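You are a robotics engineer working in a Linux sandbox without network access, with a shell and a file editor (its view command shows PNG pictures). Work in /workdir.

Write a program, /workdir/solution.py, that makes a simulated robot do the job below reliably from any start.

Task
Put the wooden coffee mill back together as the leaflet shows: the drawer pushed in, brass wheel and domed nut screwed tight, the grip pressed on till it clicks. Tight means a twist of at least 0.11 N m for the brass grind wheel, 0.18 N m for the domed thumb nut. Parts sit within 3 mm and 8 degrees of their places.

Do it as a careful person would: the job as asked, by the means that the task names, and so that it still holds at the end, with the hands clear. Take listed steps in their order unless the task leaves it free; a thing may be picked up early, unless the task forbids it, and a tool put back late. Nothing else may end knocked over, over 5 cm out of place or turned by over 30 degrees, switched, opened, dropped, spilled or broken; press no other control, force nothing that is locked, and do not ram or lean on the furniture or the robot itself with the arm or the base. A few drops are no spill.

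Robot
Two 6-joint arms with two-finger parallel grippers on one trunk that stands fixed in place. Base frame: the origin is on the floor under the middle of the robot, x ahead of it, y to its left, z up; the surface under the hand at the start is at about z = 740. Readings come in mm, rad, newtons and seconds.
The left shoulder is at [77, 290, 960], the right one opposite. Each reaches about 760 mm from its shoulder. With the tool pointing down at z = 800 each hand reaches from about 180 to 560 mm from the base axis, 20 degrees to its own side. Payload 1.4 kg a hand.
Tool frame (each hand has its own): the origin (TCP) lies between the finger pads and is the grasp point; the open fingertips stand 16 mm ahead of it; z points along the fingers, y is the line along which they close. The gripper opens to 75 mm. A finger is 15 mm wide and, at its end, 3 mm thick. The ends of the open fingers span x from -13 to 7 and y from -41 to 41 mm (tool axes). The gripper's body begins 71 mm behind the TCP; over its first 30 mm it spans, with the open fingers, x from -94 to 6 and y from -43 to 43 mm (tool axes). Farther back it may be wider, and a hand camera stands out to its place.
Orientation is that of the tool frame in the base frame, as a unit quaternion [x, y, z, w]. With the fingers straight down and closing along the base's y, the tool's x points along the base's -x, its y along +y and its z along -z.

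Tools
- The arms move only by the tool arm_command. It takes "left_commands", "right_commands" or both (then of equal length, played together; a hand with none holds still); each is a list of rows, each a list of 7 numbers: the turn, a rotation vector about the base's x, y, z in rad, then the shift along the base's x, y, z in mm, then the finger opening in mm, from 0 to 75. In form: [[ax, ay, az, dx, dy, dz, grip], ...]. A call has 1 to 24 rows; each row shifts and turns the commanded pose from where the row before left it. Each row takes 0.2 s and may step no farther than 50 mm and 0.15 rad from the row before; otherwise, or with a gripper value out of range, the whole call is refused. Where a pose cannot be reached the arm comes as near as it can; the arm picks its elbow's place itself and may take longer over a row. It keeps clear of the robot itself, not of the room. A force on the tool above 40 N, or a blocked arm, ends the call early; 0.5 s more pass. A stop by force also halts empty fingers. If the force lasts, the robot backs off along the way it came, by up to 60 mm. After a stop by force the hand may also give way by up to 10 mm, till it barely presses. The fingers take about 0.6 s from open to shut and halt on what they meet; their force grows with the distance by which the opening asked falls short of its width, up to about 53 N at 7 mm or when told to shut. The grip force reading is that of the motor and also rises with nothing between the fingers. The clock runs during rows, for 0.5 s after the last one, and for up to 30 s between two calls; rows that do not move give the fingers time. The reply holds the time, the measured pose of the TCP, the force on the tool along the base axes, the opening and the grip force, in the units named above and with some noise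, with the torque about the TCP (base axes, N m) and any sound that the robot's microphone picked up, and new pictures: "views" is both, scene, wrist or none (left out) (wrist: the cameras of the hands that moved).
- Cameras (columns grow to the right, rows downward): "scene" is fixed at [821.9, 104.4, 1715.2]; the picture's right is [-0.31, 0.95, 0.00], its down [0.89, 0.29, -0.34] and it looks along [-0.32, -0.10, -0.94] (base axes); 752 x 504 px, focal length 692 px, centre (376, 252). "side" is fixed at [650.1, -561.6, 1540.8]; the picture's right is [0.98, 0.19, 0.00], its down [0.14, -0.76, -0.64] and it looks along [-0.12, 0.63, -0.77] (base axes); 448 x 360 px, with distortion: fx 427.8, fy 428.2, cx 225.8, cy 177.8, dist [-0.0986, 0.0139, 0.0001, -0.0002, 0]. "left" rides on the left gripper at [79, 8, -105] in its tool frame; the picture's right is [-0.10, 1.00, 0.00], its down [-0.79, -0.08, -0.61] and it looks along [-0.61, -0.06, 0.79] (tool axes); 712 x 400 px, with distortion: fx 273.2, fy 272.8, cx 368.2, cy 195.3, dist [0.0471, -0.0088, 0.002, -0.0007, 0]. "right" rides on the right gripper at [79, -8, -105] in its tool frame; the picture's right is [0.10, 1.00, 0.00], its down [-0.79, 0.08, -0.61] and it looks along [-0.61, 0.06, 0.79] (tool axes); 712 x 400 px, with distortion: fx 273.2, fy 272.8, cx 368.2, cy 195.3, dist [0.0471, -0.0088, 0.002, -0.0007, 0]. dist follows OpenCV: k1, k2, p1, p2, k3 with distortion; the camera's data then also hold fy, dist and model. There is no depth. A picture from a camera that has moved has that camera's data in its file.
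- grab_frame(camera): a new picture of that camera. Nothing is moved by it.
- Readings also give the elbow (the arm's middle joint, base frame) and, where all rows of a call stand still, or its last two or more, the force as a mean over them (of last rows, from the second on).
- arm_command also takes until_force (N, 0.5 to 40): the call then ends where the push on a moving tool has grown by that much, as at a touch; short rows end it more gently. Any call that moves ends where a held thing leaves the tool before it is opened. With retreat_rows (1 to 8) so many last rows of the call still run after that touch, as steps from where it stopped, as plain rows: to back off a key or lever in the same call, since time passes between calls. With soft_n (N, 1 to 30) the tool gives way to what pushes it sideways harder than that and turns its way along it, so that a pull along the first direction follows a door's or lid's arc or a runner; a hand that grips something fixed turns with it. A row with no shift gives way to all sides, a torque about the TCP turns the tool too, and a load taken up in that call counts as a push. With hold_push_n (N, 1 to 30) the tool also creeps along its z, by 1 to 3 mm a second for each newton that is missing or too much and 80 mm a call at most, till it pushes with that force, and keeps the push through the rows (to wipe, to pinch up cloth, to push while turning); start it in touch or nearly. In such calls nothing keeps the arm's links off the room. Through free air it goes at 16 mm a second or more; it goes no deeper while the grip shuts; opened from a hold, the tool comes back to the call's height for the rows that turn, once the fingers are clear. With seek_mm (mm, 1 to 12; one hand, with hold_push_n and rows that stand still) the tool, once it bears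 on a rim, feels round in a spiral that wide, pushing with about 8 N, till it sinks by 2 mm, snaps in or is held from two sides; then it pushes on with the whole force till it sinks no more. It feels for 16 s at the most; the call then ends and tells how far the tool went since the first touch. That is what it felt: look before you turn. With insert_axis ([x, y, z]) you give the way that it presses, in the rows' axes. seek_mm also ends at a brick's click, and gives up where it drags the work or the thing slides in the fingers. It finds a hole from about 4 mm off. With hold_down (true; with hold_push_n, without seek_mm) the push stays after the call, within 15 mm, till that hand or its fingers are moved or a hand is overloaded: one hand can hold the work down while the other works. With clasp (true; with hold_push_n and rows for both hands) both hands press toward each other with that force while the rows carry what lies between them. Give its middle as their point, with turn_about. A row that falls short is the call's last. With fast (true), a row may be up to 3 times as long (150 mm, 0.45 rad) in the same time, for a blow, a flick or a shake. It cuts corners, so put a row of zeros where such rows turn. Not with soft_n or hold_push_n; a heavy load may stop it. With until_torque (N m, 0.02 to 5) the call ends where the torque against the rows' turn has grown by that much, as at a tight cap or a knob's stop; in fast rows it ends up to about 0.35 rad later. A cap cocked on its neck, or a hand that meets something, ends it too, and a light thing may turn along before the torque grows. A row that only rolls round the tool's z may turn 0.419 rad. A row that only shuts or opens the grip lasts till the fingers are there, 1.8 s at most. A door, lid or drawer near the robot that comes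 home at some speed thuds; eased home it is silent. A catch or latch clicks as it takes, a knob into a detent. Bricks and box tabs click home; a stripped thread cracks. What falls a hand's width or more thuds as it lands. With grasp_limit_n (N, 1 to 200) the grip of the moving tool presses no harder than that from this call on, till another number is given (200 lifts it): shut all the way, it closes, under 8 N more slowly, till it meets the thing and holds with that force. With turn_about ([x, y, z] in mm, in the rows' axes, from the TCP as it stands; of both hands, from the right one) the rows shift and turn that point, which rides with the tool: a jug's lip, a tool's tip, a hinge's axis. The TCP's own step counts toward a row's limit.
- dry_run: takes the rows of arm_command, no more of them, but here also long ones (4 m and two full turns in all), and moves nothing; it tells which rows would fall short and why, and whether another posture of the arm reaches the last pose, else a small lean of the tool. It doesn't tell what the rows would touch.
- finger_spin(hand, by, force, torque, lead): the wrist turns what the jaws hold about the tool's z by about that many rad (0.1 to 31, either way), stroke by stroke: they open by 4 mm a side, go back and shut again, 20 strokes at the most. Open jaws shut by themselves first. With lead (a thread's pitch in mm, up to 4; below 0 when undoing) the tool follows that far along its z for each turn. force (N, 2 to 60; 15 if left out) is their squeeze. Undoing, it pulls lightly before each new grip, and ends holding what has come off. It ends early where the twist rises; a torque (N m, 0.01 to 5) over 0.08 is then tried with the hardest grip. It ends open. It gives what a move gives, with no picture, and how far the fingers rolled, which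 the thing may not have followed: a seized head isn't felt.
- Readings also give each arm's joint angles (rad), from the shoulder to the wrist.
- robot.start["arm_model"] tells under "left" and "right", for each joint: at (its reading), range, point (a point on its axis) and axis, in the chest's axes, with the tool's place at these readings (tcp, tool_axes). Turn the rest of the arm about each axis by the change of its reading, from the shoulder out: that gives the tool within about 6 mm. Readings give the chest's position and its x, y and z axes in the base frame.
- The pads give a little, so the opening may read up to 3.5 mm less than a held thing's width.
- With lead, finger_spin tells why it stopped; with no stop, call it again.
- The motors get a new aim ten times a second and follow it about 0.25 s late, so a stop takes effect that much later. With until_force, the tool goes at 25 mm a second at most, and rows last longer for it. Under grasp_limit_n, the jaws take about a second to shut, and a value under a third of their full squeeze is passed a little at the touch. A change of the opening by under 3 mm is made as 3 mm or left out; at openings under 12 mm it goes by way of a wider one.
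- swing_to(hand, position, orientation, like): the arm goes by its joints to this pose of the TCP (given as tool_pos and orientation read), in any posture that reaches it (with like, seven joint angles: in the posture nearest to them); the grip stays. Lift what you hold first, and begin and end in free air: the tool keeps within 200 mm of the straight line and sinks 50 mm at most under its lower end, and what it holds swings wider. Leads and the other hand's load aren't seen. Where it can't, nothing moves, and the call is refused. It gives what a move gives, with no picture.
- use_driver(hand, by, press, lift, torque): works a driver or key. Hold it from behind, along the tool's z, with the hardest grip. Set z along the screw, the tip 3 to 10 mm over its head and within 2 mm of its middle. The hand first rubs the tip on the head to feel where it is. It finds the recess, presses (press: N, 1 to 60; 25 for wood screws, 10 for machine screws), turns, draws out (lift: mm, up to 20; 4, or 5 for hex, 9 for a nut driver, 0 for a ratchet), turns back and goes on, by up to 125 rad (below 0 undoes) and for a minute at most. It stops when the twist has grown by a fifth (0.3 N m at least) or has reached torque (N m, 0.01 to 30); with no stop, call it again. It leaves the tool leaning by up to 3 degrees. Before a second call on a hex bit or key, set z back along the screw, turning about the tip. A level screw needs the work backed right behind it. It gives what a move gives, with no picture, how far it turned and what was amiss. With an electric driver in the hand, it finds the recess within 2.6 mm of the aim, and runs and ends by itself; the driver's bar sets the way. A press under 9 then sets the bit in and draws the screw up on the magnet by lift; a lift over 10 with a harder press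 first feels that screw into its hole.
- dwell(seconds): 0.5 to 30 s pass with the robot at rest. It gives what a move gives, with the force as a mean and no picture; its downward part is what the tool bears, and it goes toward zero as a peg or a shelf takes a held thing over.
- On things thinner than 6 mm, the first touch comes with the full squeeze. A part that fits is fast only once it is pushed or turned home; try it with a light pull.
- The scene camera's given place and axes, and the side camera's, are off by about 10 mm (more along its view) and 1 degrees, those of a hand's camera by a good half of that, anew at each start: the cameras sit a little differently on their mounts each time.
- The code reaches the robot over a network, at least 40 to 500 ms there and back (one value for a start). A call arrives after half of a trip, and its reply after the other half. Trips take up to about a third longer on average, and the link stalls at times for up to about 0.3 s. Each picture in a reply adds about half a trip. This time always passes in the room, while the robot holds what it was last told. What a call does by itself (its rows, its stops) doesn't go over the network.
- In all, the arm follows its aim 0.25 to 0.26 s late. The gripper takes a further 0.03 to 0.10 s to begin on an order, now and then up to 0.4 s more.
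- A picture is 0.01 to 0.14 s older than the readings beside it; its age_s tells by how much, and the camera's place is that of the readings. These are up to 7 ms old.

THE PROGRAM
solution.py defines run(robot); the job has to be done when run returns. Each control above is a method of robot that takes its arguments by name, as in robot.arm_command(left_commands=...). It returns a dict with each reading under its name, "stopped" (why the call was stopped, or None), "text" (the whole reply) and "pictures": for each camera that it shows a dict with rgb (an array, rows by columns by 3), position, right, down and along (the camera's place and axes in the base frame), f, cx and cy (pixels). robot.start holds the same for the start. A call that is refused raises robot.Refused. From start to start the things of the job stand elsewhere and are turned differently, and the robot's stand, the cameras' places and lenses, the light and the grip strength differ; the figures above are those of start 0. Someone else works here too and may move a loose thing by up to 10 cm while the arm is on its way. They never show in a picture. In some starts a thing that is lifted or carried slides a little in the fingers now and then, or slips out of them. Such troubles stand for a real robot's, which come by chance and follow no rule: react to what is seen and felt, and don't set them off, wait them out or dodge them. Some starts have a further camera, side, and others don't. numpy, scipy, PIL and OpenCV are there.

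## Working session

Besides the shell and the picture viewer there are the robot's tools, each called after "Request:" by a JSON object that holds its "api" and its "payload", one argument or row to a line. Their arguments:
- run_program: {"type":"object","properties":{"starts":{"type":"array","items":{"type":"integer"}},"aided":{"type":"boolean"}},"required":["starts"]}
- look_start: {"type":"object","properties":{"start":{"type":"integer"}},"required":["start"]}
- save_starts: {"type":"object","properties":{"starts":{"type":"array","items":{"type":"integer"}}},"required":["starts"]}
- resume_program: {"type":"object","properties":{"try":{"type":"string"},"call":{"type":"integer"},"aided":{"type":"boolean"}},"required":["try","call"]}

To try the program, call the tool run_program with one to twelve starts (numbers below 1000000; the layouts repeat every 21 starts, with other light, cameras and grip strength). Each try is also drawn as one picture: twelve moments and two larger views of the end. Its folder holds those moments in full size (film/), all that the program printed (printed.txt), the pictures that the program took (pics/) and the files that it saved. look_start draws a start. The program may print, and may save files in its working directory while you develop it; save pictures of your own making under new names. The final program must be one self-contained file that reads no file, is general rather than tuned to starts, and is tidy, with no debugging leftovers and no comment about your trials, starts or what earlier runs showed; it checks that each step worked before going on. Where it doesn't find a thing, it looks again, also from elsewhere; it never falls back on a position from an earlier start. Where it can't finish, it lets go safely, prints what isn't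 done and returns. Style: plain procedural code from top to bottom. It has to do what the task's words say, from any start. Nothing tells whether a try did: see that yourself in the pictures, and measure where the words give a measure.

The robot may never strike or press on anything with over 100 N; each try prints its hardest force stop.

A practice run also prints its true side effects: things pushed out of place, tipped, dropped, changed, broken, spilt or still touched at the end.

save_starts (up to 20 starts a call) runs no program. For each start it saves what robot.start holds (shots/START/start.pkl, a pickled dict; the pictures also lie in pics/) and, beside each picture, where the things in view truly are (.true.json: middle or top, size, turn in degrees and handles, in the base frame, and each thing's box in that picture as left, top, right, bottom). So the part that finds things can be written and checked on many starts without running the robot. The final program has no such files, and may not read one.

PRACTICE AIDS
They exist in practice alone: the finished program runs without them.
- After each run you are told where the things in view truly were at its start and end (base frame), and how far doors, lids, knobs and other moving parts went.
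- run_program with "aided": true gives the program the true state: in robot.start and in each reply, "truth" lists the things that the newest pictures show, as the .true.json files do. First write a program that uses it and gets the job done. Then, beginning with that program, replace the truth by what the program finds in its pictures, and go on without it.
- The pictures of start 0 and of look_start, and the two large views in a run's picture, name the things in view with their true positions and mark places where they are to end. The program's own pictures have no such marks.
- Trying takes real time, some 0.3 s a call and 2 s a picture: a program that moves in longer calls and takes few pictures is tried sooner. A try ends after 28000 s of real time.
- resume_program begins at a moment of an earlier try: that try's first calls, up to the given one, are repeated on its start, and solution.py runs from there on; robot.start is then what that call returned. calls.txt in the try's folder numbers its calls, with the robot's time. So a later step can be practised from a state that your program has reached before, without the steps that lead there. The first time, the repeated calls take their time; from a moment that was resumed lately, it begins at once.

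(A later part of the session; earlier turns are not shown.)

```bash
cd /workdir/dev; cat p/3_vision.py p/4_calib.py
```

```text
# ---------------------------------------------------------------- seeing

def to_pixels(view, points):
    """Pixel places of points given in the camera's axes."""
    depth = np.maximum(points[..., 2], 1.0)
    x, y = np.clip(points[..., 0] / depth, -2, 2), np.clip(points[..., 1] / depth, -1.3, 1.3)
    (k1, k2, p1, p2, k3), lens = view["dist"], view["lens"]
    r = x * x + y * y
    gain = 1 + r * (k1 + r * (k2 + r * k3))
    return np.stack([lens[0, 0] * (x * gain + 2 * p1 * x * y + p2 * (r + 2 * x * x)) + lens[0, 2],
                     lens[1, 1] * (y * gain + p1 * (r + 2 * y * y) + 2 * p2 * x * y) + lens[1, 2]], -1)


def to_rays(view, pixels):
    """Directions, in the camera's axes, in which these pixels look."""
    flat = cv2.undistortPointsIter(np.asarray(pixels, float)[:, None], view["lens"], view["dist"], None, None, (3, 20, 1e-9))
    return np.c_[flat[:, 0], np.ones(len(flat))]


def values_at(image, pixels):
    """The values of the nearest pixels."""
    column, row = np.moveaxis(np.rint(pixels).astype(int), -1, 0)
    return image[np.clip(row, 0, image.shape[0] - 1), np.clip(column, 0, image.shape[1] - 1)]


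def hidden(points, triangles):
    """Which points lie behind one of the triangles; all in the camera's axes."""
    a, b, c = triangles[:, 0], triangles[:, 1], triangles[:, 2]
    volume = (a * np.cross(b, c)).sum(1)
    a, b, c, volume = (values[volume < -1e-3] for values in (a, b, c, volume))
    u, v, w = ((np.cross(p, q) / volume[:, None]) @ points.T for p, q in ((b, c), (c, a), (a, b)))
    return ((u >= 0) & (v >= 0) & (w >= 0) & (u + v + w > 1 + 0.7 / np.linalg.norm(points, axis=1))).any(0)


def outline(view, shape, place, screens=(), cell=3.0):
    """Indices of the edge points of a shape that the camera sees; place takes the shape to the camera's axes."""
    eye = -place[:3, 3] @ place[:3, :3]
    facing = np.einsum("nkj,nj->nk", shape["normals"], eye - shape["points"]) > 0
    index = np.r_[np.where(facing[:, 0] != facing[:, 1])[0], np.where(shape["sharp"] & facing.all(1))[0]]
    points = apply(place, shape["points"][index])
    pixels = to_pixels(view, points)
    keep = np.where((points[:, 2] > 25) & values_at(view["free"], pixels).astype(bool))[0]
    keep = keep[np.unique((pixels[keep] // cell) @ [1, 4096], return_index=True)[1]]
    for triangles in (apply(place, shape["triangles"]), *screens):
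        keep = keep[~hidden(points[keep], triangles)]
    return index[keep]


def edge_frame(view, points, along):
    """Pixel places and unit normals, in the picture, of edge points given in the camera's axes."""
    pixels = to_pixels(view, points)
    way = to_pixels(view, points + 0.1 * along) - pixels
    way /= np.linalg.norm(way, axis=-1, keepdims=True) + 1e-9
    return pixels, np.stack([-way[..., 1], way[..., 0]], -1)


def find_edges(view, pixels, normals, reach):
    """Distance along each normal to the likeliest edge in the picture, and how clear that edge is (0 to 1)."""
    steps = np.arange(-np.ceil(reach) - 1.5, np.ceil(reach) + 1.6, 0.5)
    runs = np.array([-1.2, 0, 1.2])[:, None] * (normals[:, ::-1] * [1, -1])[:, None]
    places = (pixels[:, None] + steps[:, None] * normals[:, None])[:, :, None] + runs[:, None]
    samples = cv2.remap(view["image"], places.reshape(len(pixels), -1, 2).astype(np.float32), None, cv2.INTER_LINEAR,
                        borderMode=cv2.BORDER_REPLICATE)
    profile = samples.reshape(len(pixels), len(steps), 3, 3).mean(2)
    slope = np.linalg.norm(profile[:, 2:] - profile[:, :-2], axis=-1)
    before, here, after = slope[:, :-2], slope[:, 1:-1], slope[:, 2:]
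    clear = ((here >= after) & (here > before)) * here ** 2 / (here ** 2 + 9.0 ** 2)
    row, best = np.arange(len(pixels)), (clear * here ** 0.25 * np.exp(-(steps[2:-2] / reach) ** 2)).argmax(1)
    peak = np.clip((after - before) / (2 * here - before - after + 1e-6), -1, 1)[row, best]
    return steps[best + 2] + 0.25 * peak, clear[row, best]


def edge_rows(view, shape, pose, index, reach):
    """For edge points of a shape: where they are in the room, the picture's offset there, its rate per mm and its weight."""
    place = np.linalg.inv(view["pose"]) @ pose
    points = apply(place, shape["points"][index])
    pixels, normals = edge_frame(view, points, shape["along"][index] @ place[:3, :3].T)
    offset, clear = find_edges(view, pixels, normals, reach)
    rate = ((to_pixels(view, points[:, None] + 0.01 * view["pose"][:3, :3]) - pixels[:, None]) * normals[:, None]).sum(-1) / 0.01
    return apply(pose, shape["points"][index]), offset, rate, clear / (1 + (offset / (0.4 * reach)) ** 2)


def camera_pose(picture):
    left, _, right = np.linalg.svd(np.column_stack([picture["right"], picture["down"], picture["along"]]))
    return pose_of(left @ right, picture["position"])


def finger_poses(tool, gap):
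    return {side: tool @ upright([0, side * gap / 2, 0]) for side in FINGERS}


def blot(mask, view, points, margin):
    """Blanks the part of a picture mask that these room points span."""
    local = apply(np.linalg.inv(view["pose"]), points)
    hull = cv2.convexHull(np.rint(to_pixels(view, local[local[:, 2] > 5])).astype(np.int32))
    if hull is not None:
        cv2.fillConvexPoly(mask, hull, 0)
        cv2.polylines(mask, [hull], True, 0, 2 * margin)


def view_of(camera, picture):
    """A picture with what the arms read when it was taken."""
    rgb = np.ascontiguousarray(picture["rgb"][..., :3])
    lens = [[picture["f"], 0, picture["cx"] - 0.5], [0, picture.get("fy", picture["f"]), picture["cy"] - 0.5], [0, 0, 1]]
    view = {"camera": camera, "rgb": rgb, "image": cv2.GaussianBlur(rgb, (0, 0), 0.6), "lens": np.array(lens),
            "dist": np.array(picture.get("dist", np.zeros(5)), float), "arms": {hand: (*posture(hand), gap_of(hand)) for hand in SIDE}}
    if camera not in SIDE:
        view["slack"] = SCENE_SLACK / (15 if camera in LINK else 1)
        return placed_view(view, LINK.get(camera, camera_pose(picture)))
    view["joints"], view["lag"], view["gap"], view["slack"] = *view["arms"][camera], POSE_SLACK
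    return placed_view(view, true_tool(camera, view["joints"], view["lag"]) @ eye_of(camera))


def placed_view(view, pose):
    """A view with its camera at this pose, and with the robot's own body masked out."""
    view = {**view, "pose": pose, "free": np.pad(np.ones(np.subtract(view["rgb"].shape[:2], 8), np.uint8), 4), "fingers": {}}
    view.pop("slope", None)
    for hand, (joints, lag, gap) in view["arms"].items():
        if hand == view["camera"]:
            tool = view["tool"] = pose @ np.linalg.inv(eye_of(hand))
            blot(view["free"], view, apply(tool, slab([(52, 62, -92), (52, 62, -60)], -42)[0]), 5)
        else:
            tool = true_tool(hand, joints, lag)
            centres, radii = arm_balls(hand, link_joints(hand, tool)[None], np.zeros((0, 4)))
            centres = apply(np.linalg.inv(pose), centres[0])
            for centre, pixel, radius in zip(centres, to_pixels(view, centres), radii):
                if centre[2] > radius:
                    cv2.circle(view["free"], np.rint(pixel).astype(int), int(view["lens"][0, 0] * (radius + 4) / centre[2]), 0, -1)
        view["fingers"][hand] = [apply(place, FINGERS[side]["triangles"]) for side, place in finger_poses(tool, gap).items()]
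    return view


def eye_of(hand):
    """The hand camera's pose in the axes of the fingers."""
    return np.linalg.inv(ARM[hand]["fingers"]) @ mount_of(hand, ARM[hand]["errors"])


def look(camera):
    return view_of(camera, LINK["robot"].grab_frame(camera=camera)["pictures"][camera])


def seen_edges(view, name, pose, others, cell=3.0):
    """The outline of a thing, less what the fingers and the other things cover."""
    to_camera = np.linalg.inv(view["pose"])
    sight = pose[:3, 3] - view["pose"][:3, 3]
    screens = [triangles for pair in view["fingers"].values() for triangles in pair]
    for other, other_pose in others.items():
        offset = other_pose[:3, 3] - view["pose"][:3, 3]
        aside = np.linalg.norm(offset - sight * np.clip(offset @ sight / (sight @ sight), 0, 1))
        if other != name and aside < EXTENT[name] + EXTENT[other]:
            screens.append(apply(other_pose, SHAPES[other]["triangles"]))
    return outline(view, SHAPES[name], to_camera @ pose, [apply(to_camera, triangles) for triangles in screens], cell)


def fit(views, poses, spreads, reaches):
    """Moves things, and the cameras within their slack, till the things' outlines lie on the pictures' edges.

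    What is mounted goes along with the mill. Returns the new poses, for each thing the share of its outline that lies
    on an edge and that outline's length, and the cameras' poses.
    """
    names, views = list(poses), [dict(view) for view in views]
    members = [(i, name, np.eye(4)) for i, name in enumerate(names)]
    members += [(names.index(MILL), name, np.linalg.inv(WORLD[MILL]) @ WORLD[name])
                for name in MOUNTED if MILL in poses and name not in poses]
    first = np.array([*poses.values(), *(view["pose"] for view in views)])
    trust = 1 / np.concatenate([spreads[name] * [1, 1, 1, 1, 1, 0.01 if spins_freely(name, poses[name]) else 1] for name in names]
                               + [view["slack"] for view in views]) ** 2
    now, edges = first, {}
    for turn, reach in enumerate(reaches):
        system, pull = np.diag(trust), -trust * step_between(first, now).ravel()
        placed = {**WORLD, **{name: now[i] @ relative for i, name, relative in members}}
        on_edge, total = np.zeros(len(names)), np.zeros(len(names))
        for k, view in enumerate(views, len(names)):
            view["pose"] = now[k]
            for i, name, _ in members:
                if turn % 2 == 0:
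                    edges[k, name] = seen_edges(view, name, placed[name], placed)
                if len(edges[k, name]) < 4:
                    continue
                points, offset, rate, weight = edge_rows(view, SHAPES[name], placed[name], edges[k, name], reach)
                rows = np.c_[rate, np.cross(points - now[i, :3, 3], rate), -rate, -np.cross(points - now[k, :3, 3], rate)]
                where = np.r_[6 * i:6 * i + 6, 6 * k:6 * k + 6]
                system[np.ix_(where, where)] += rows.T @ (rows * weight[:, None]) / EDGE_NOISE ** 2
                pull[where] += rows.T @ (weight * offset) / EDGE_NOISE ** 2
                on_edge[i] += (weight > 0.12).sum()
                total[i] += len(weight)
        now = nudged(now, np.linalg.solve(system, pull).reshape(-1, 6))
    return dict(zip(names, now)), {name: (on_edge[i] / max(total[i], 1), total[i]) for i, name in enumerate(names)}, now[len(names):]


def slope_map(view, mask):
    """Per pixel, the doubled direction of the picture's edge there, scaled by how clear that edge is."""
    smooth = cv2.GaussianBlur(view["rgb"].astype(np.float32), (0, 0), 1.0)
    across, down = (cv2.Sobel(smooth, -1, *way) / 8 for way in ((1, 0), (0, 1)))
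    terms = np.dstack([(across ** 2 - down ** 2).sum(2), 2 * (across * down).sum(2)])
    return (terms * (mask / ((across ** 2 + down ** 2).sum(2) + 16))[..., None]).astype(np.float16)


def sampled(view, image, points, shifts):
    """For each shift of some room points, what an image of the view holds where they come to lie; yields it in parts."""
    to_camera = np.linalg.inv(view["pose"])
    for part in np.array_split(shifts, len(shifts) * len(points) // 60000 + 1):
        yield values_at(image, to_pixels(view, apply(to_camera, points) + (part @ to_camera[:3, :3].T)[:, None]))


def edge_score(view, name, pose, shifts, others):
    """For each shift of a thing: how much of its outline runs along edges, and that outline's length."""
    index = seen_edges(view, name, pose, others, 4.0)
    if not len(index):
        return np.zeros(len(shifts)), 0
    if "slope" not in view:
        view["slope"] = slope_map(view, view["free"])
    index = index[::len(index) // 160 + 1]
    place, points = np.linalg.inv(view["pose"]) @ pose, SHAPES[name]["points"][index]
    x, y = edge_frame(view, apply(place, points), SHAPES[name]["along"][index] @ place[:3, :3].T)[1].T
    return np.concatenate([np.maximum(slope[..., 0] * (x * x - y * y) + slope[..., 1] * 2 * x * y, 0).sum(1)
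                           for slope in sampled(view, view["slope"], apply(pose, points), shifts)]), len(index)


def grid(span, step, heights=(0,)):
    line = np.arange(-np.ceil(span / step), np.ceil(span / step) + 1) * step
    return np.stack(np.meshgrid(line, line, heights), -1).reshape(-1, 3)


def best_place(views, name, poses, shifts):
    """Of some poses of a thing, each with some shifts, the one whose outline the pictures bear out best."""
    scores = []
    for pose in poses:
        parts = [edge_score(view, name, pose, shifts, WORLD) for view in views]
        scores.append(sum(score for score, _ in parts) / (sum(count for _, count in parts) + 10))
    which, shift = np.unravel_index(np.argmax(scores), np.shape(scores))
    return shifted(poses[which], shifts[shift]), scores[which][shift]


def best_turn(views, name, pose, most=20):
    """The turn of a thing about its own axis, by at most so many degrees, that the pictures bear out best."""
    return best_place(views, name, pose @ upright(np.zeros(3), np.arange(-most, most + 1) * DEGREE), np.zeros((1, 3)))[0]


# ---------------------------------------------------------------- calibration

def picture_features(view):
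    """Distinct points of a picture, as directions from the camera, and their descriptors."""
    sift = cv2.SIFT_create(1500, 3, 0.02, 10, 1.6, enable_precise_upscale=True)
    mask = view["free"].copy()
    for triangles in view["fingers"][view["camera"]]:
        blot(mask, view, triangles.reshape(-1, 3), 20)
    keys, words = sift.detectAndCompute(cv2.cvtColor(view["rgb"], cv2.COLOR_RGB2GRAY), mask)
    if words is None:
        return np.zeros((0, 2)), np.zeros((0, 128), np.float32)
    return to_rays(view, np.array([key.pt for key in keys]))[:, :2], np.sqrt(words / words.sum(1, keepdims=True))


def point_tracks(views):
    """Points seen in three pictures or more: each sighting's picture, point and direction."""
    features = [picture_features(view) for view in views]
    first = np.r_[0, np.cumsum([len(rays) for rays, _ in features])]
    pairs = []
    for i, j in zip(*np.tril_indices(len(views), -1)):
        (rays_i, words_i), (rays_j, words_j) = features[i], features[j]
        if min(len(rays_i), len(rays_j)) < 20:
            continue
        likeness = words_i @ words_j.T
        rows, best = np.arange(len(rays_i)), likeness.argmax(1)
        mutual, top = likeness.argmax(0)[best] == rows, likeness[rows, best]
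        likeness[rows, best] = 0
        rows = rows[mutual & (1 - top < 0.56 * (1 - likeness.max(1)))]
        if len(rows) < 15:
            continue
        found, agrees = cv2.findEssentialMat(rays_i[rows], rays_j[best[rows]], np.eye(3), cv2.USAC_MAGSAC, 0.999, 0.003)
        if found is not None and (agrees > 0).sum() >= 14:
            rows = rows[agrees[:, 0] > 0]
            pairs.append([first[i] + rows, first[j] + best[rows]])
    if not pairs:
        raise Trouble("the hand cameras see too little to be calibrated")
    pairs = np.concatenate(pairs, axis=1)
    count, point = connected_components(sparse.coo_matrix((np.ones(pairs.shape[1]), pairs), (first[-1],) * 2), False)
    picture = np.repeat(np.arange(len(views)), np.diff(first))
    times = np.bincount(point)
    pictures = np.bincount(np.unique(np.c_[point, picture], axis=0)[:, 0], minlength=count)
    keep = ((times >= 3) & (times == pictures))[point]
    return picture[keep], np.unique(point[keep], return_inverse=True)[1], np.vstack([rays for rays, _ in features])[keep]


def summed(index, values, count):
    total = np.zeros((count,) + values.shape[1:])
    np.add.at(total, index, values)
    return total


def modelled_cameras(views, errors):
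    """The cameras' poses for the arms' errors, and how they change with these."""
    poses, slopes = [], np.zeros((len(views), 6, 2, errors.shape[1]))
    for k, view in enumerate(views):
        hand, which = view["camera"], list(SIDE).index(view["camera"])
        varied = errors[which] + 1e-5 * np.eye(errors.shape[1] + 1, errors.shape[1])
        links = view["joints"] + joint_error(varied, gravity_load(hand, view["joints"]), view["lag"])
        pose = base_of(hand, varied) @ chain(hand, links)[0] @ mount_of(hand, varied)
        poses.append(pose[-1])
        slopes[k, :, which] = step_between(pose[-1], pose[:-1]).T / 1e-5
    return np.array(poses), slopes.reshape(6 * len(views), -1)


def calibrate(views):
    """Finds both arms' errors by bundle adjustment; returns how many points of each picture agree with them."""
    picture, point, seen = point_tracks(views)
    count, size = point.max() + 1, len(views)
    usual, variance = np.tile(USUAL_ERRORS, 2), np.tile(ERROR_SPREAD, 2) ** 2
    errors = usual.copy()
    poses = modelled_cameras(views, errors.reshape(2, -1))[0]
    middle = poses[:, :3, 3].mean(0)

    # Points are kept as unit 4-vectors, so that far ones do no harm.
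    eyes = (poses[picture, :3, 3] - middle) / 300
    rays = np.einsum("nij,nj->ni", poses[picture, :3, :3], np.c_[seen, np.ones(len(seen))])
    rays /= np.linalg.norm(rays, axis=1, keepdims=True)
    across = np.eye(3) - rays[:, :, None] * rays[:, None]
    meeting = np.linalg.solve(summed(point, across, count) + 1e-9 * np.eye(3), summed(point, across @ eyes[..., None], count))[..., 0]
    eye, ray = (summed(point, v, count) / np.bincount(point)[:, None] for v in (eyes, rays))
    depth = ((meeting - eye) * ray).sum(1, keepdims=True)
    points = np.c_[eye + ray * np.where(depth < 0.3, 7, np.minimum(depth, 10)), np.ones(count)]

    for turn in range(36):
        points /= np.linalg.norm(points, axis=1, keepdims=True)
        tangent = np.swapaxes(np.linalg.svd(points[:, None])[2][:, 1:], 1, 2)
        eyes, axes, nearness = (poses[picture, :3, 3] - middle) / 300, poses[picture, :3, :3], points[point, 3:]
        sight = points[point, :3] - nearness * eyes
        local = np.einsum("nji,nj->ni", axes, sight)
        depth = np.maximum(local[:, 2:], 1e-3)
        miss = 273 * (local[:, :2] / depth - seen)
        slope = np.concatenate([np.broadcast_to(np.eye(2), (len(seen), 2, 2)), -(local[:, :2] / depth)[..., None]], 2)
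        slope = 273 / depth[..., None] * slope @ np.swapaxes(axes, 1, 2)
        by_pose = np.concatenate([-slope * nearness[..., None] / 300, np.cross(slope, sight[:, None])], 2)
        by_point = np.concatenate([slope, -slope @ eyes[..., None]], 2) @ tangent[point]
        distance = np.linalg.norm(miss, axis=1)
        weight = (local[:, 2] > 1e-3) / (1 + (distance / max(0.5, 30 * 0.8 ** turn)) ** 2) ** (1 if turn < 26 else 2) / 0.4 ** 2
        pose_rows, point_rows = (np.swapaxes(v, 1, 2) * weight[:, None, None] for v in (by_pose, by_point))
        point_system = summed(point, point_rows @ by_point, count)
        damping = 1 + 1e-4 * (turn < 28) * np.trace(point_system, axis1=1, axis2=2)
        point_inverse = np.linalg.inv(point_system + np.eye(3) * damping[:, None, None])
        point_pull = summed(point, point_rows @ miss[..., None], count)
        coupling = np.zeros((size, 6, count, 3))
        coupling[picture, :, point] = pose_rows @ by_point
        coupling = coupling.reshape(6 * size, count, 3)
        reduced = np.einsum("anj,njk->ank", coupling, point_inverse, optimize=True).reshape(6 * size, -1)
        system = linalg.block_diag(*summed(picture, pose_rows @ by_pose, size)) - reduced @ coupling.reshape(6 * size, -1).T
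        pull = summed(picture, pose_rows @ miss[..., None], size).ravel() - reduced @ point_pull.ravel()

        # The arm model ties the cameras together; its errors follow from where the cameras come to lie.
        modelled, slopes = modelled_cameras(views, errors.reshape(2, -1))
        tie = np.linalg.inv(slopes * variance @ slopes.T + np.diag(np.tile(POSE_SLACK, size) ** 2))
        stray = step_between(modelled, poses).ravel() + slopes @ (errors - usual)
        step = -np.linalg.solve(system + tie, pull + tie @ stray)
        errors = usual + variance * (slopes.T @ tie @ (stray + step))
        poses = nudged(poses, step.reshape(size, 6))
        move = -point_inverse @ (point_pull + np.tensordot(step, coupling, 1)[..., None])
        points += (tangent @ move)[..., 0] * np.minimum(1, 0.2 / (np.linalg.norm(move, axis=1) + 1e-9))

    for hand, found in zip(SIDE, errors.reshape(2, -1)):
        ARM[hand].update(errors=found, base=base_of(hand, found))
    for view, pose in zip(views, poses):
        view["pose"] = pose
    return np.bincount(picture[distance < 1], minlength=size)
```

```bash
cd /workdir/dev; cat p/5_motion.py p/7_find.py
```

```text
# ---------------------------------------------------------------- keeping clear

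def hand_balls(gap, load=None):
    """Balls (x, y, z, radius) in the tool's axes that cover the fingers and what they hold."""
    sections = ((-8, 1.2, 14), (-14, 2, 7), (-19, 2.6, -1), (-24, 3.5, -11), (-29, 5.5, -23), (-36, 8.5, -38), (-48, 11.5, -55))
    balls = [(x, side * (gap / 2 + thick), z, thick + 0.5)
             for side in (1, -1) for back, thick, z in sections for x in np.linspace(back, 6 - thick, 4)]
    if load is not None:
        name, hold = load
        points = SHAPES[name]["points"]
        points = points[np.unique(points // (EXTENT[name] / 4) @ [1, 99, 9999], return_index=True)[1]]
        balls += [(*point, 0.0) for point in apply(hold, points)]
    return np.array(balls)


def arm_balls(hand, links, balls):
    """Centres and radii of these balls on the tool, and of further ones that cover the arm, for each row of joints."""
    tool, (root, knee, bend, cuff, palm, under) = chain(hand, links)
    body = ([(x, 0, -72, 10) for x in (-20, -36, -52)] + [(x, y, -86, 17) for x in (-9, -44, -79) for y in (-31, 0, 31)]
            + [(-44, 0, z, 33) for z in (-110, -135, -160, -180)])
    camera = ([(x, 6 * SIDE[hand], -124, 9) for x in (0, 20, 40, 60)] + [(83, 8 * SIDE[hand], -123, 14)]
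              + [(x, y + 8 * SIDE[hand], z, 2) for x, z in ((99.5, -123), (87.5, -108)) for y in (-9, 9)])
    balls, tool = np.r_[balls, body, camera], tool @ ARM[hand]["fingers"]
    upper, fore = np.linspace(0.35, 1, 13)[:, None], np.linspace(0.15, 1, 11)[:, None]
    centres = np.concatenate([balls[:, :3] @ np.swapaxes(tool[:, :3, :3], 1, 2) + tool[:, None, :3, 3],
                              root[:, None] + upper * (knee - root)[:, None], bend[:, None] + fore * (cuff - bend)[:, None],
                              np.stack([(5 * root + knee) / 6, knee, cuff, palm - 55 * under, cuff - 45 * under], 1)], 1)
    return apply(ARM[hand]["base"], centres), np.r_[balls[:, 3], np.full(13, 30.5), np.full(11, 29), 40, 45, 42, 38, 30]


def solids_of(name, pose):
    return [(pose @ local, half, rounding) for local, half, rounding in SOLIDS[name]]


def solids_but(*names):
    """The solids of all things but these, and of the places that are not this job's."""
    return KEEP_OUT + [solid for name, pose in WORLD.items() if name not in names for solid in solids_of(name, pose)]


def distance_to(solids, points):
    """How far each point lies outside of the nearest solid."""
    nearest = np.full(points.shape[:-1], np.inf)
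    for pose, half, rounding in solids:
        x, y, z = np.moveaxis(abs((points - pose[:3, 3]) @ pose[:3, :3]) - half + [rounding, rounding, 0], -1, 0)
        flat = np.hypot(np.maximum(x, 0), np.maximum(y, 0)) + np.minimum(np.maximum(x, y), 0) - rounding
        nearest = np.minimum(nearest, np.hypot(np.maximum(flat, 0), np.maximum(z, 0)) + np.minimum(np.maximum(flat, z), 0))
    return nearest


def clearance(hand, links, balls, solids, both=True):
    """The least distance from the arm to the solids, the table and the other arm, for each row of joints.

    The fingers and their load may come down to the table.
    """
    centres, radii = arm_balls(hand, links, balls)
    room = np.minimum(distance_to(solids, centres), centres[..., 2] - TABLE + 8 * (np.arange(len(radii)) < len(balls))) - radii
    if both:
        other = OTHER[hand]
        others, other_radii = arm_balls(other, link_joints(other, tool_now(other))[None], hand_balls(gap_of(other))[1::4])
        apart = cdist(centres.reshape(-1, 3), others[0]) - other_radii
        room = np.minimum(room, apart.min(1).reshape(room.shape) - radii - 6)
    return room.min(1)


def room_for(hand, tools, balls, solids, both=True):
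    """The clearance at true tool poses, of any array shape; -100 where the arm does not reach."""
    links = link_joints(hand, tools.reshape(-1, 4, 4))
    left = range_left(hand, links)
    room, within = np.full(len(links), -100.0), np.where(left > 0)[0]
    for part in np.array_split(within, len(within) // 400 + 1):
        if len(part):
            room[part] = np.minimum(clearance(hand, links[part], balls, solids, both), 4 + 200 * left[part])
    return room.reshape(tools.shape[:-2])


def route(hand, goal, margin, gap):
    """Corners of a way in joint space from where the arm is to the goal's joints."""
    arm = ARM[hand]
    balls, solids = hand_balls(gap, arm["load"]), solids_but(*(arm["load"] or ())[:1])
    start = link_joints(hand, tool_now(hand))
    ends = np.array([start, goal])
    end_room = np.minimum(clearance(hand, ends, balls, solids), margin) - 1

    def passable(a, b):
        links = a + (b - a) * np.linspace(1, 0, int(abs(b - a).max() / 0.025) + 2)[:, None]
        needed = np.minimum((end_room + 50 * abs(links[:, None] - ends).max(2)).min(1), margin)
        return all((clearance(hand, links[part], balls, solids) >= needed[part]).all() for part in (slice(0, None, 9), slice(None)))

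    trees, way = ([[start]], [[goal]]), [start, goal] if passable(start, goal) else None
    for turn in range(3000):
        if way:
            break
        near, far = trees[turn % 2], trees[1 - turn % 2]
        wander = RANDOM.uniform(0.2, 1) ** 2 * (0.3 + turn / 600)
        corner = near[RANDOM.integers(len(near))][-1] + wander * RANDOM.normal([0, -0.6, 0, 0, 0, 0], [0.5, 1, 1, 1, 0.6, 0.6])
        branch = min(near, key=lambda path: abs(path[-1] - corner).sum())
        if range_left(hand, corner) > 0 and chain(hand, corner)[0][2, 3] < 1200 and passable(branch[-1], corner):
            near.append(branch + [corner])
            for other in sorted(far, key=lambda path: abs(path[-1] - corner).sum())[:2]:
                if not way and passable(corner, other[-1]):
                    way = (near[-1] + other[::-1])[::1 - 2 * (turn % 2)]
    if not way:
        raise Trouble(f"the {hand} arm finds no free way")
    corners = way[:1]
    while len(way) > 1:
        way = way[next(k for k in range(len(way) - 1, 0, -1) if k == 1 or passable(way[0], way[k])):]
        corners.append(way[0])
    for k, share in ((k, share) for share in (0.6, 0.4, 0.4, 0.2, 0.2) for k in range(1, len(corners) - 1)):
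        pulled = corners[k] + share * ((corners[k - 1] + corners[k + 1]) / 2 - corners[k])
        if passable(corners[k - 1], pulled) and passable(corners[k + 1], pulled):
            corners[k] = pulled
    return corners


# ---------------------------------------------------------------- moving

def read_pose(hand):
    reading = LINK["reading"]
    return pose_of(Rotation.from_quat(reading[hand + "_orientation"]).as_matrix(), reading[hand + "_tool_pos"])


def posture(hand):
    """The motors' angles, and by how much they trail their aim."""
    joints = unchain(hand, read_pose(hand))
    return joints, unchain(hand, ARM[hand]["aim"]) - joints


def tool_now(hand):
    return true_tool(hand, *posture(hand))


def gap_of(hand):
    return float(np.clip(LINK["reading"][hand + "_finger_gap"], 0, 75))


def send(hand, aims, opening=None, rest=1, **options):
    """Sets the fingers, plays a row of commanded poses and rests for some rows; returns why it was stopped, if it was."""
    arm, steps = ARM[hand], []
    if opening is not None:
        arm["opening"], steps = float(np.clip(opening, 0, 75)), [np.zeros(6)]
    for aim in aims:
        # The robot takes shifts in tenths of a millimetre.
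        steps.append(np.rint(step_between(arm["aim"], aim) * ROW_GRAIN) / ROW_GRAIN)
        arm["aim"] = nudged(arm["aim"], steps[-1])
    # A stretched arm goes on swinging for a while.
    rest += 5 * (unchain(hand, arm["aim"])[2] < 0.85)
    rows = np.array([[*step[3:], *step[:3], arm["opening"]] for step in steps + [np.zeros(6)] * rest])
    for part in np.array_split(rows, -(-len(rows) // 24)):
        LINK["reading"] = LINK["robot"].arm_command(**{hand + "_commands": part.tolist()}, **options)
        LINK["heard"] += str(LINK["reading"].get("heard", ""))
        stopped = LINK["reading"]["stopped"] or next((key for key in LINK["reading"] if "out of reach" in key), None)
        if stopped:
            arm["aim"] = read_pose(hand)
            break
    if arm["load"]:
        name, hold = arm["load"]
        WORLD[name] = tool_now(hand) @ hold
        if gap_of(hand) < arm["held"] - 4:
            arm["load"] = None
            forget(name)
            raise Trouble(f"the {name} slipped out of the fingers")
    return stopped


def paced(hand, aims, pace):
    """Picks poses along a fine row of joint angles: they ease in and out, and no step is much longer than pace (mm)."""
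    poses = chain(hand, np.clip(aims, JOINT_LOW, JOINT_HIGH))[0]
    steps = step_between(poses[:-1], poses[1:])
    turns = np.maximum(np.linalg.norm(steps[:, 3:], axis=1), abs(np.diff(aims, axis=0)).max(1))
    length = np.r_[0, np.cumsum(np.maximum(np.linalg.norm(steps[:, :3], axis=1) / pace, turns / min(0.11, 0.02 * pace)) + 1e-9)]
    count = int(np.ceil(length[-1] + min(2.5, 2 * length[-1])))
    speed = np.minimum(np.minimum(np.arange(1, count + 1), np.arange(count, 0, -1)), 3)
    at = np.interp(np.cumsum(speed) / speed.sum() * length[-1], length, np.arange(len(poses)))
    index = np.minimum(at.astype(int), len(steps) - 1)
    return nudged(poses[index], steps[index] * (at - index)[:, None])


def between(start, end, count=12):
    return nudged(start, np.linspace(0, 1, count)[:, None] * step_between(start, end))


def aims_for(hand, tools, push=None):
    """The motors' angles for true poses, led by what it takes to bear the load and to push (N, N m) at the tool."""
    arm = ARM[hand]
    motors = motor_joints(hand, link_joints(hand, tools))
    wrench = np.r_[0, 0, WEIGHT.get(arm["load"][0], 0) if arm["load"] else 0, 0, 0, 0] + (0 if push is None else push)
    return motors + (jacobian(hand, motors) @ wrench[..., None])[..., 0] / STIFFNESS


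def follow(hand, tools, pace=20.0, push=None, **options):
    """Moves through a fine row of true poses, which begins where the tool is."""
    aims = aims_for(hand, tools, push)
    aims += FRICTION * np.clip(np.gradient(aims, axis=0) * len(aims) / (2 * FRICTION), -1, 1)
    aims += np.linspace(1, 0, len(aims))[:, None] * (unchain(hand, ARM[hand]["aim"]) - aims[0])
    return send(hand, paced(hand, aims, pace), **options)


def glide(hand, tool, pace=15.0, **options):
    return follow(hand, between(tool_now(hand), tool), pace, **options)


def travel(hand, tool, pace=32.0, margin=14.0, **options):
    """Goes to a true pose by a free way."""
    corners = route(hand, link_joints(hand, tool), margin, options.get("opening", gap_of(hand)))
    for a, b in zip(corners, corners[1:]):
        if follow(hand, ARM[hand]["base"] @ chain(hand, np.linspace(a, b, 40))[0] @ ARM[hand]["fingers"], pace, **options):
            raise Trouble(f"the {hand} arm was stopped on its way")


def settle(hand, tool, flat=0.6, high=1.0, tries=8):
    """Leads the motors till the soft arm rests at a true pose; returns whether it got there."""
    gain, last = np.ones(6), np.zeros(6)
    for tried in range(tries + 1):
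        now = tool_now(hand)
        miss = step_between(now, tool)
        if np.hypot(*miss[:2]) < flat and abs(miss[2]) < high and np.linalg.norm(miss[3:]) < 0.8 * DEGREE:
            return True
        if tried < tries:
            aim = unchain(hand, ARM[hand]["aim"])
            change = link_joints(hand, tool) - link_joints(hand, now)
            lead = aim - aims_for(hand, now)
            loose = np.clip(FRICTION - lead * np.sign(change), 0, 2 * FRICTION) * np.clip(change / (0.5 * FRICTION), -1, 1)
            gain, last = np.where(change * last < 0, 0.65 * gain, np.minimum(1.2 * gain, 1)), change
            send(hand, paced(hand, np.linspace(aim, aim + gain * (change + 0.7 * loose), 6), 15))
    return False


def park(hand):
    rest = tool_pose([390, 400 * SIDE[hand], 1020], 0, 20 * DEGREE)
    if np.linalg.norm(step_between(tool_now(hand), rest)[:3]) > 30:
        travel(hand, rest)


def watching(hand, eyes, target, pitches, turns=0.0):
    """Tool poses that put the hand's camera at these places, facing a target."""
    sight = target - eyes
    tools = tool_pose(np.zeros(3), np.arctan2(sight[:, 1], sight[:, 0]) + turns, pitches)
    return shifted(tools, eyes - tools[:, :3, :3] @ eye_of(hand)[:3, 3])


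def watch(hand, target, depth, across, slope=17 * DEGREE):
    """Brings the hand's camera to look at a point and at what is within some depth under it, about square to a heading."""
    bearings, slopes = RANDOM.uniform(-np.pi, np.pi, 5000), RANDOM.uniform(5 * DEGREE, slope + 23 * DEGREE, 5000)
    distances = 190 + 200 * RANDOM.random(5000) ** 2
    sights = distances[:, None] * (np.sin(slopes)[:, None] * UP - np.cos(slopes)[:, None] * level(bearings))
    tools = watching(hand, target + sights, target, np.pi / 2 - slopes - RANDOM.uniform(18, 40, 5000) * DEGREE)
    room = room_for(hand, tools, hand_balls(75), solids_but())
    hidden = distance_to(solids_but(), target + sights[:, None] * np.linspace(0.25, 0.7, 8)[:, None]).min(1) < 3
    lowest = np.linalg.inv(tools @ eye_of(hand)) @ np.r_[target - depth * UP, 1]
    merit = (np.minimum(room, 45) - 1000 * (room < 20) - 100 * hidden - 60 * np.cos(bearings - across) ** 2 - 0.1 * distances
             - 0.2 * np.maximum(distances - 270, 0) - 30 * abs(slopes - slope) - 8 * (link_joints(hand, tools)[:, 4:] ** 2).sum(1)
             + 200 * np.minimum(lowest[:, 1] / lowest[:, 2] + 0.5, 0))
    if merit.max() < -500:
        raise Trouble(f"the {hand} hand finds no place to watch from")
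    travel(hand, tools[merit.argmax()], opening=75, rest=2)


# ---------------------------------------------------------------- finding things

# Per thing, in logarithms of its colour over the table's: how bright it is, its red over green and its green over blue.
COLOUR = {MILL: (-1.12, 0.04, -0.03), DRAWER: (-0.58, 0.28, 0.35), CONE: (-0.44, 0, 0), BURR: (-1.33, 0, 0), SLEEVE: (0, 0, 0),
          HOPPER: (-1.4, -0.53, 0.07), WHEEL: (-0.5, 0.23, 0.95), LOCK: (-0.65, 0.9, 0.05), CRANK: (-1.22, 0.02, -0.05),
          NUT: (-0.34, 0, -0.03), GRIP: (-0.23, 0.2, 0.34)}
LEAST_MERIT = 0.15
EASIEST_FIRST = [HOPPER, DRAWER, BURR, CRANK, WHEEL, LOCK, GRIP, CONE, NUT, SLEEVE]


def table_spots(step):
    spots = grid(420, step) + [580, 0, TABLE]
    return spots[abs(spots[:, 0] - 580) < 290]


def likeness_map(view, name, mask):
    """Per pixel, how well the picture has a thing's colour."""
    spots = grid(200, 10) + [600, 0, TABLE]
    colours, clear = (next(sampled(view, image, spots, np.zeros((1, 3))))[0] for image in (view["image"], mask))
    ratio = np.log((view["image"] + np.float32(6)) / (np.median(colours[clear > 0] if clear.any() else colours, axis=0) + 6))
    tint = ratio @ [[1 / 3, 1, 0], [1 / 3, -1, 1], [1 / 3, 0, -1]]
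    spread = np.r_[0.45, 0.09 + 0.35 * np.abs(COLOUR[name][1:])]
    return (np.exp(-0.5 * (((tint - COLOUR[name]) / spread) ** 2).sum(2)) * mask).astype(np.float32)


def turns_of(name, pose):
    """The turns about the vertical in which to look for a thing. The mill faces away from the robot, as the leaflet does."""
    if name == MILL:
        return yaw_of(WORLD.get(MILL, upright(np.zeros(3), np.pi / 2))) + np.arange(-44, 46, 4) * DEGREE
    if spins_freely(name, pose):
        return np.zeros(1)
    return np.arange(0, 360, 6 if name in (DRAWER, CRANK) else 12) * DEGREE


def sightings(view, name, down=-UP, count=4):
    """Poses on the table at which a picture shows something like a thing with some side down, and how well it does; the best first."""
    mask = view["free"].copy()
    for other, pose in WORLD.items():
        if other != name and (name != MILL or other not in MOUNTED):
            blot(mask, view, apply(pose, SHAPES[other]["points"][::3]), 1)
    likeness, surface = likeness_map(view, name, mask), surface_of(name)
    rest = shifted(resting(name, upright(-middle_of(name)), down), -TABLE * UP)
    spots = table_spots(4 if name == MILL else 2.5)
    near = sampled(view, cv2.GaussianBlur(likeness, (0, 0), 4), apply(rest, middle_of(name))[None], spots)
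    spots = spots[np.concatenate(list(near))[:, 0] > (0.3 if name == MILL else 0.12)]
    view = {**view, "slope": slope_map(view, mask), "free": np.ones_like(mask), "fingers": {}}
    tiles = np.rint(spots[:, :2] / 140) @ [1, 99]
    scores, yaws = np.zeros(len(spots)), np.zeros(len(spots))
    for tile in np.unique(tiles):
        inside = np.where(tiles == tile)[0]
        centre = spots[inside].mean(0)
        for yaw in turns_of(name, rest):
            pose, shifts = upright(centre, yaw) @ rest, spots[inside] - centre
            edges, length = edge_score(view, name, pose, shifts, {})
            colour = np.concatenate([part.mean(1) for part in sampled(view, likeness, apply(pose, surface), shifts)])
            score = edges / (length + 5) * np.sqrt(colour)
            yaws[inside[score > scores[inside]]] = yaw
            scores[inside] = np.maximum(scores[inside], score)
    found = []
    while len(found) < count and scores.max(initial=0) > 0:
        best = scores.argmax()
        found.append((scores[best], upright(spots[best], yaws[best]) @ rest))
        scores[np.linalg.norm(spots - spots[best], axis=1) < 22] = 0
    return found


def find_leaflet(view):
    """The leaflet stands between the robot and the work, and faces the work."""
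    shifts = grid(120, 4)
    return best_place([view], LEAFLET, upright([275, 0, TABLE], np.arange(66, 115, 2) * DEGREE), shifts[abs(shifts[:, 0]) < 55])[0]


def checked(name, pose, views, span=4):
    """Makes a sighting exact in some pictures; returns how much of the outline lies on edges, and the pose."""
    ways = [pose] if spins_freely(name, pose) or name == MILL else [pose, swung(pose, apply(pose, middle_of(name)), np.pi)]
    pose, _ = best_place(views, name, ways, grid(span, 1.5))
    poses, quality, _ = fit(views, {name: pose}, {name: STANDING}, (4, 3, 2, 1.5, 1.2, 1))
    share, length = quality[name]
    return share * length / (length + 10), best_turn(views[:3], SPOKES, poses[name], 90) if name == HOPPER else poses[name]


def candidates(name, overviews, closeups, downs=(-UP,), span=4):
    """Where a thing may be: its sightings in some pictures, checked in further ones. Each has a merit, a share of edges and a pose."""
    found = []
    for score, pose, view in sorted(((*seen, view) for view in overviews for down in downs for seen in sightings(view, name, down)),
                                    key=lambda seen: -seen[0])[:12]:
        if score > LEAST_MERIT:
            others = sorted((other for other in closeups if other is not view),
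                            key=lambda other: -len(seen_edges(other, name, pose, WORLD)))
            share, pose = checked(name, pose, [view] + others[:8], span)
            found.append((score * share, share, pose))
    return sorted((choice for choice in found if choice[0] > LEAST_MERIT), key=lambda choice: -choice[0])


def examine(name, pose):
    """Looks closely, from two sides, whether a part lies about where it was sighted and on which side; returns whether it does."""
    middle, views = apply(pose, middle_of(name)), []
    hand, WORLD[name] = "left" if middle[1] > 0 else "right", pose
    for across in (45 * DEGREE, -45 * DEGREE):
        watch(hand, middle, 0, across, 45 * DEGREE)
        views.append(look(hand))
    park(hand)
    del WORLD[name]
    choices = [checked(name, pose, views)] + [choice[1:] for choice in candidates(name, views, views, downs_of(name))[:3]]
    share, pose = max(choices, key=lambda choice: choice[0])
    if share > GOOD_SHARE:
        WORLD[name] = pose
    return name in WORLD


def overlook(hand):
    """Pictures of the table from above, from several places."""
    views = []
    for x, y, heading in ((470, 330, -40), (470, 260, 0), (400, 120, 0), (420, 170, -70)):
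        tool = tool_pose([x, y * SIDE[hand], 1010], heading * SIDE[hand] * DEGREE, 24 * DEGREE)
        if room_for(hand, tool, hand_balls(75), solids_but()) > 20:
            travel(hand, tool, opening=75, rest=2)
            views.append(look(hand))
    park(hand)
    return views


def review():
    """With both arms parked, looks whether the things are still where they were, and finds those that are not."""
    scene = look("scene")
    WORLD[SPINDLE] = WORLD[MILL]
    lost = [name for name in EASIEST_FIRST if name not in WORLD]
    for name in [MILL] + loose_things():
        note_pose(name, resting(name, WORLD[name]))
        poses, quality, _ = fit([scene], {name: WORLD[name]}, {name: STANDING * [0.3, 0.3, 1, 1, 1, 0.3]}, (3, 2, 1.5, 1.2))
        if quality[name][0] > GOOD_SHARE:
            note_pose(name, poses[name])
        elif quality[name][1] > 15:
            lost.append(name)
            if name != MILL:
                forget(name)
    closeups = [view for hand in SIDE for view in overlook(hand)] if lost else []
    if MILL in lost:
        for _, _, pose in candidates(MILL, [scene], closeups)[:1]:
            note_pose(MILL, pose)
    for name in (name for name in EASIEST_FIRST if name in lost):
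        places = [pose for overviews in ([scene], closeups)
                  for _, _, pose in candidates(name, overviews, closeups, downs_of(name))[:2]]
        if not any(examine(name, pose) for pose in places):
            print(f"The {name} is not seen on the table.")
```

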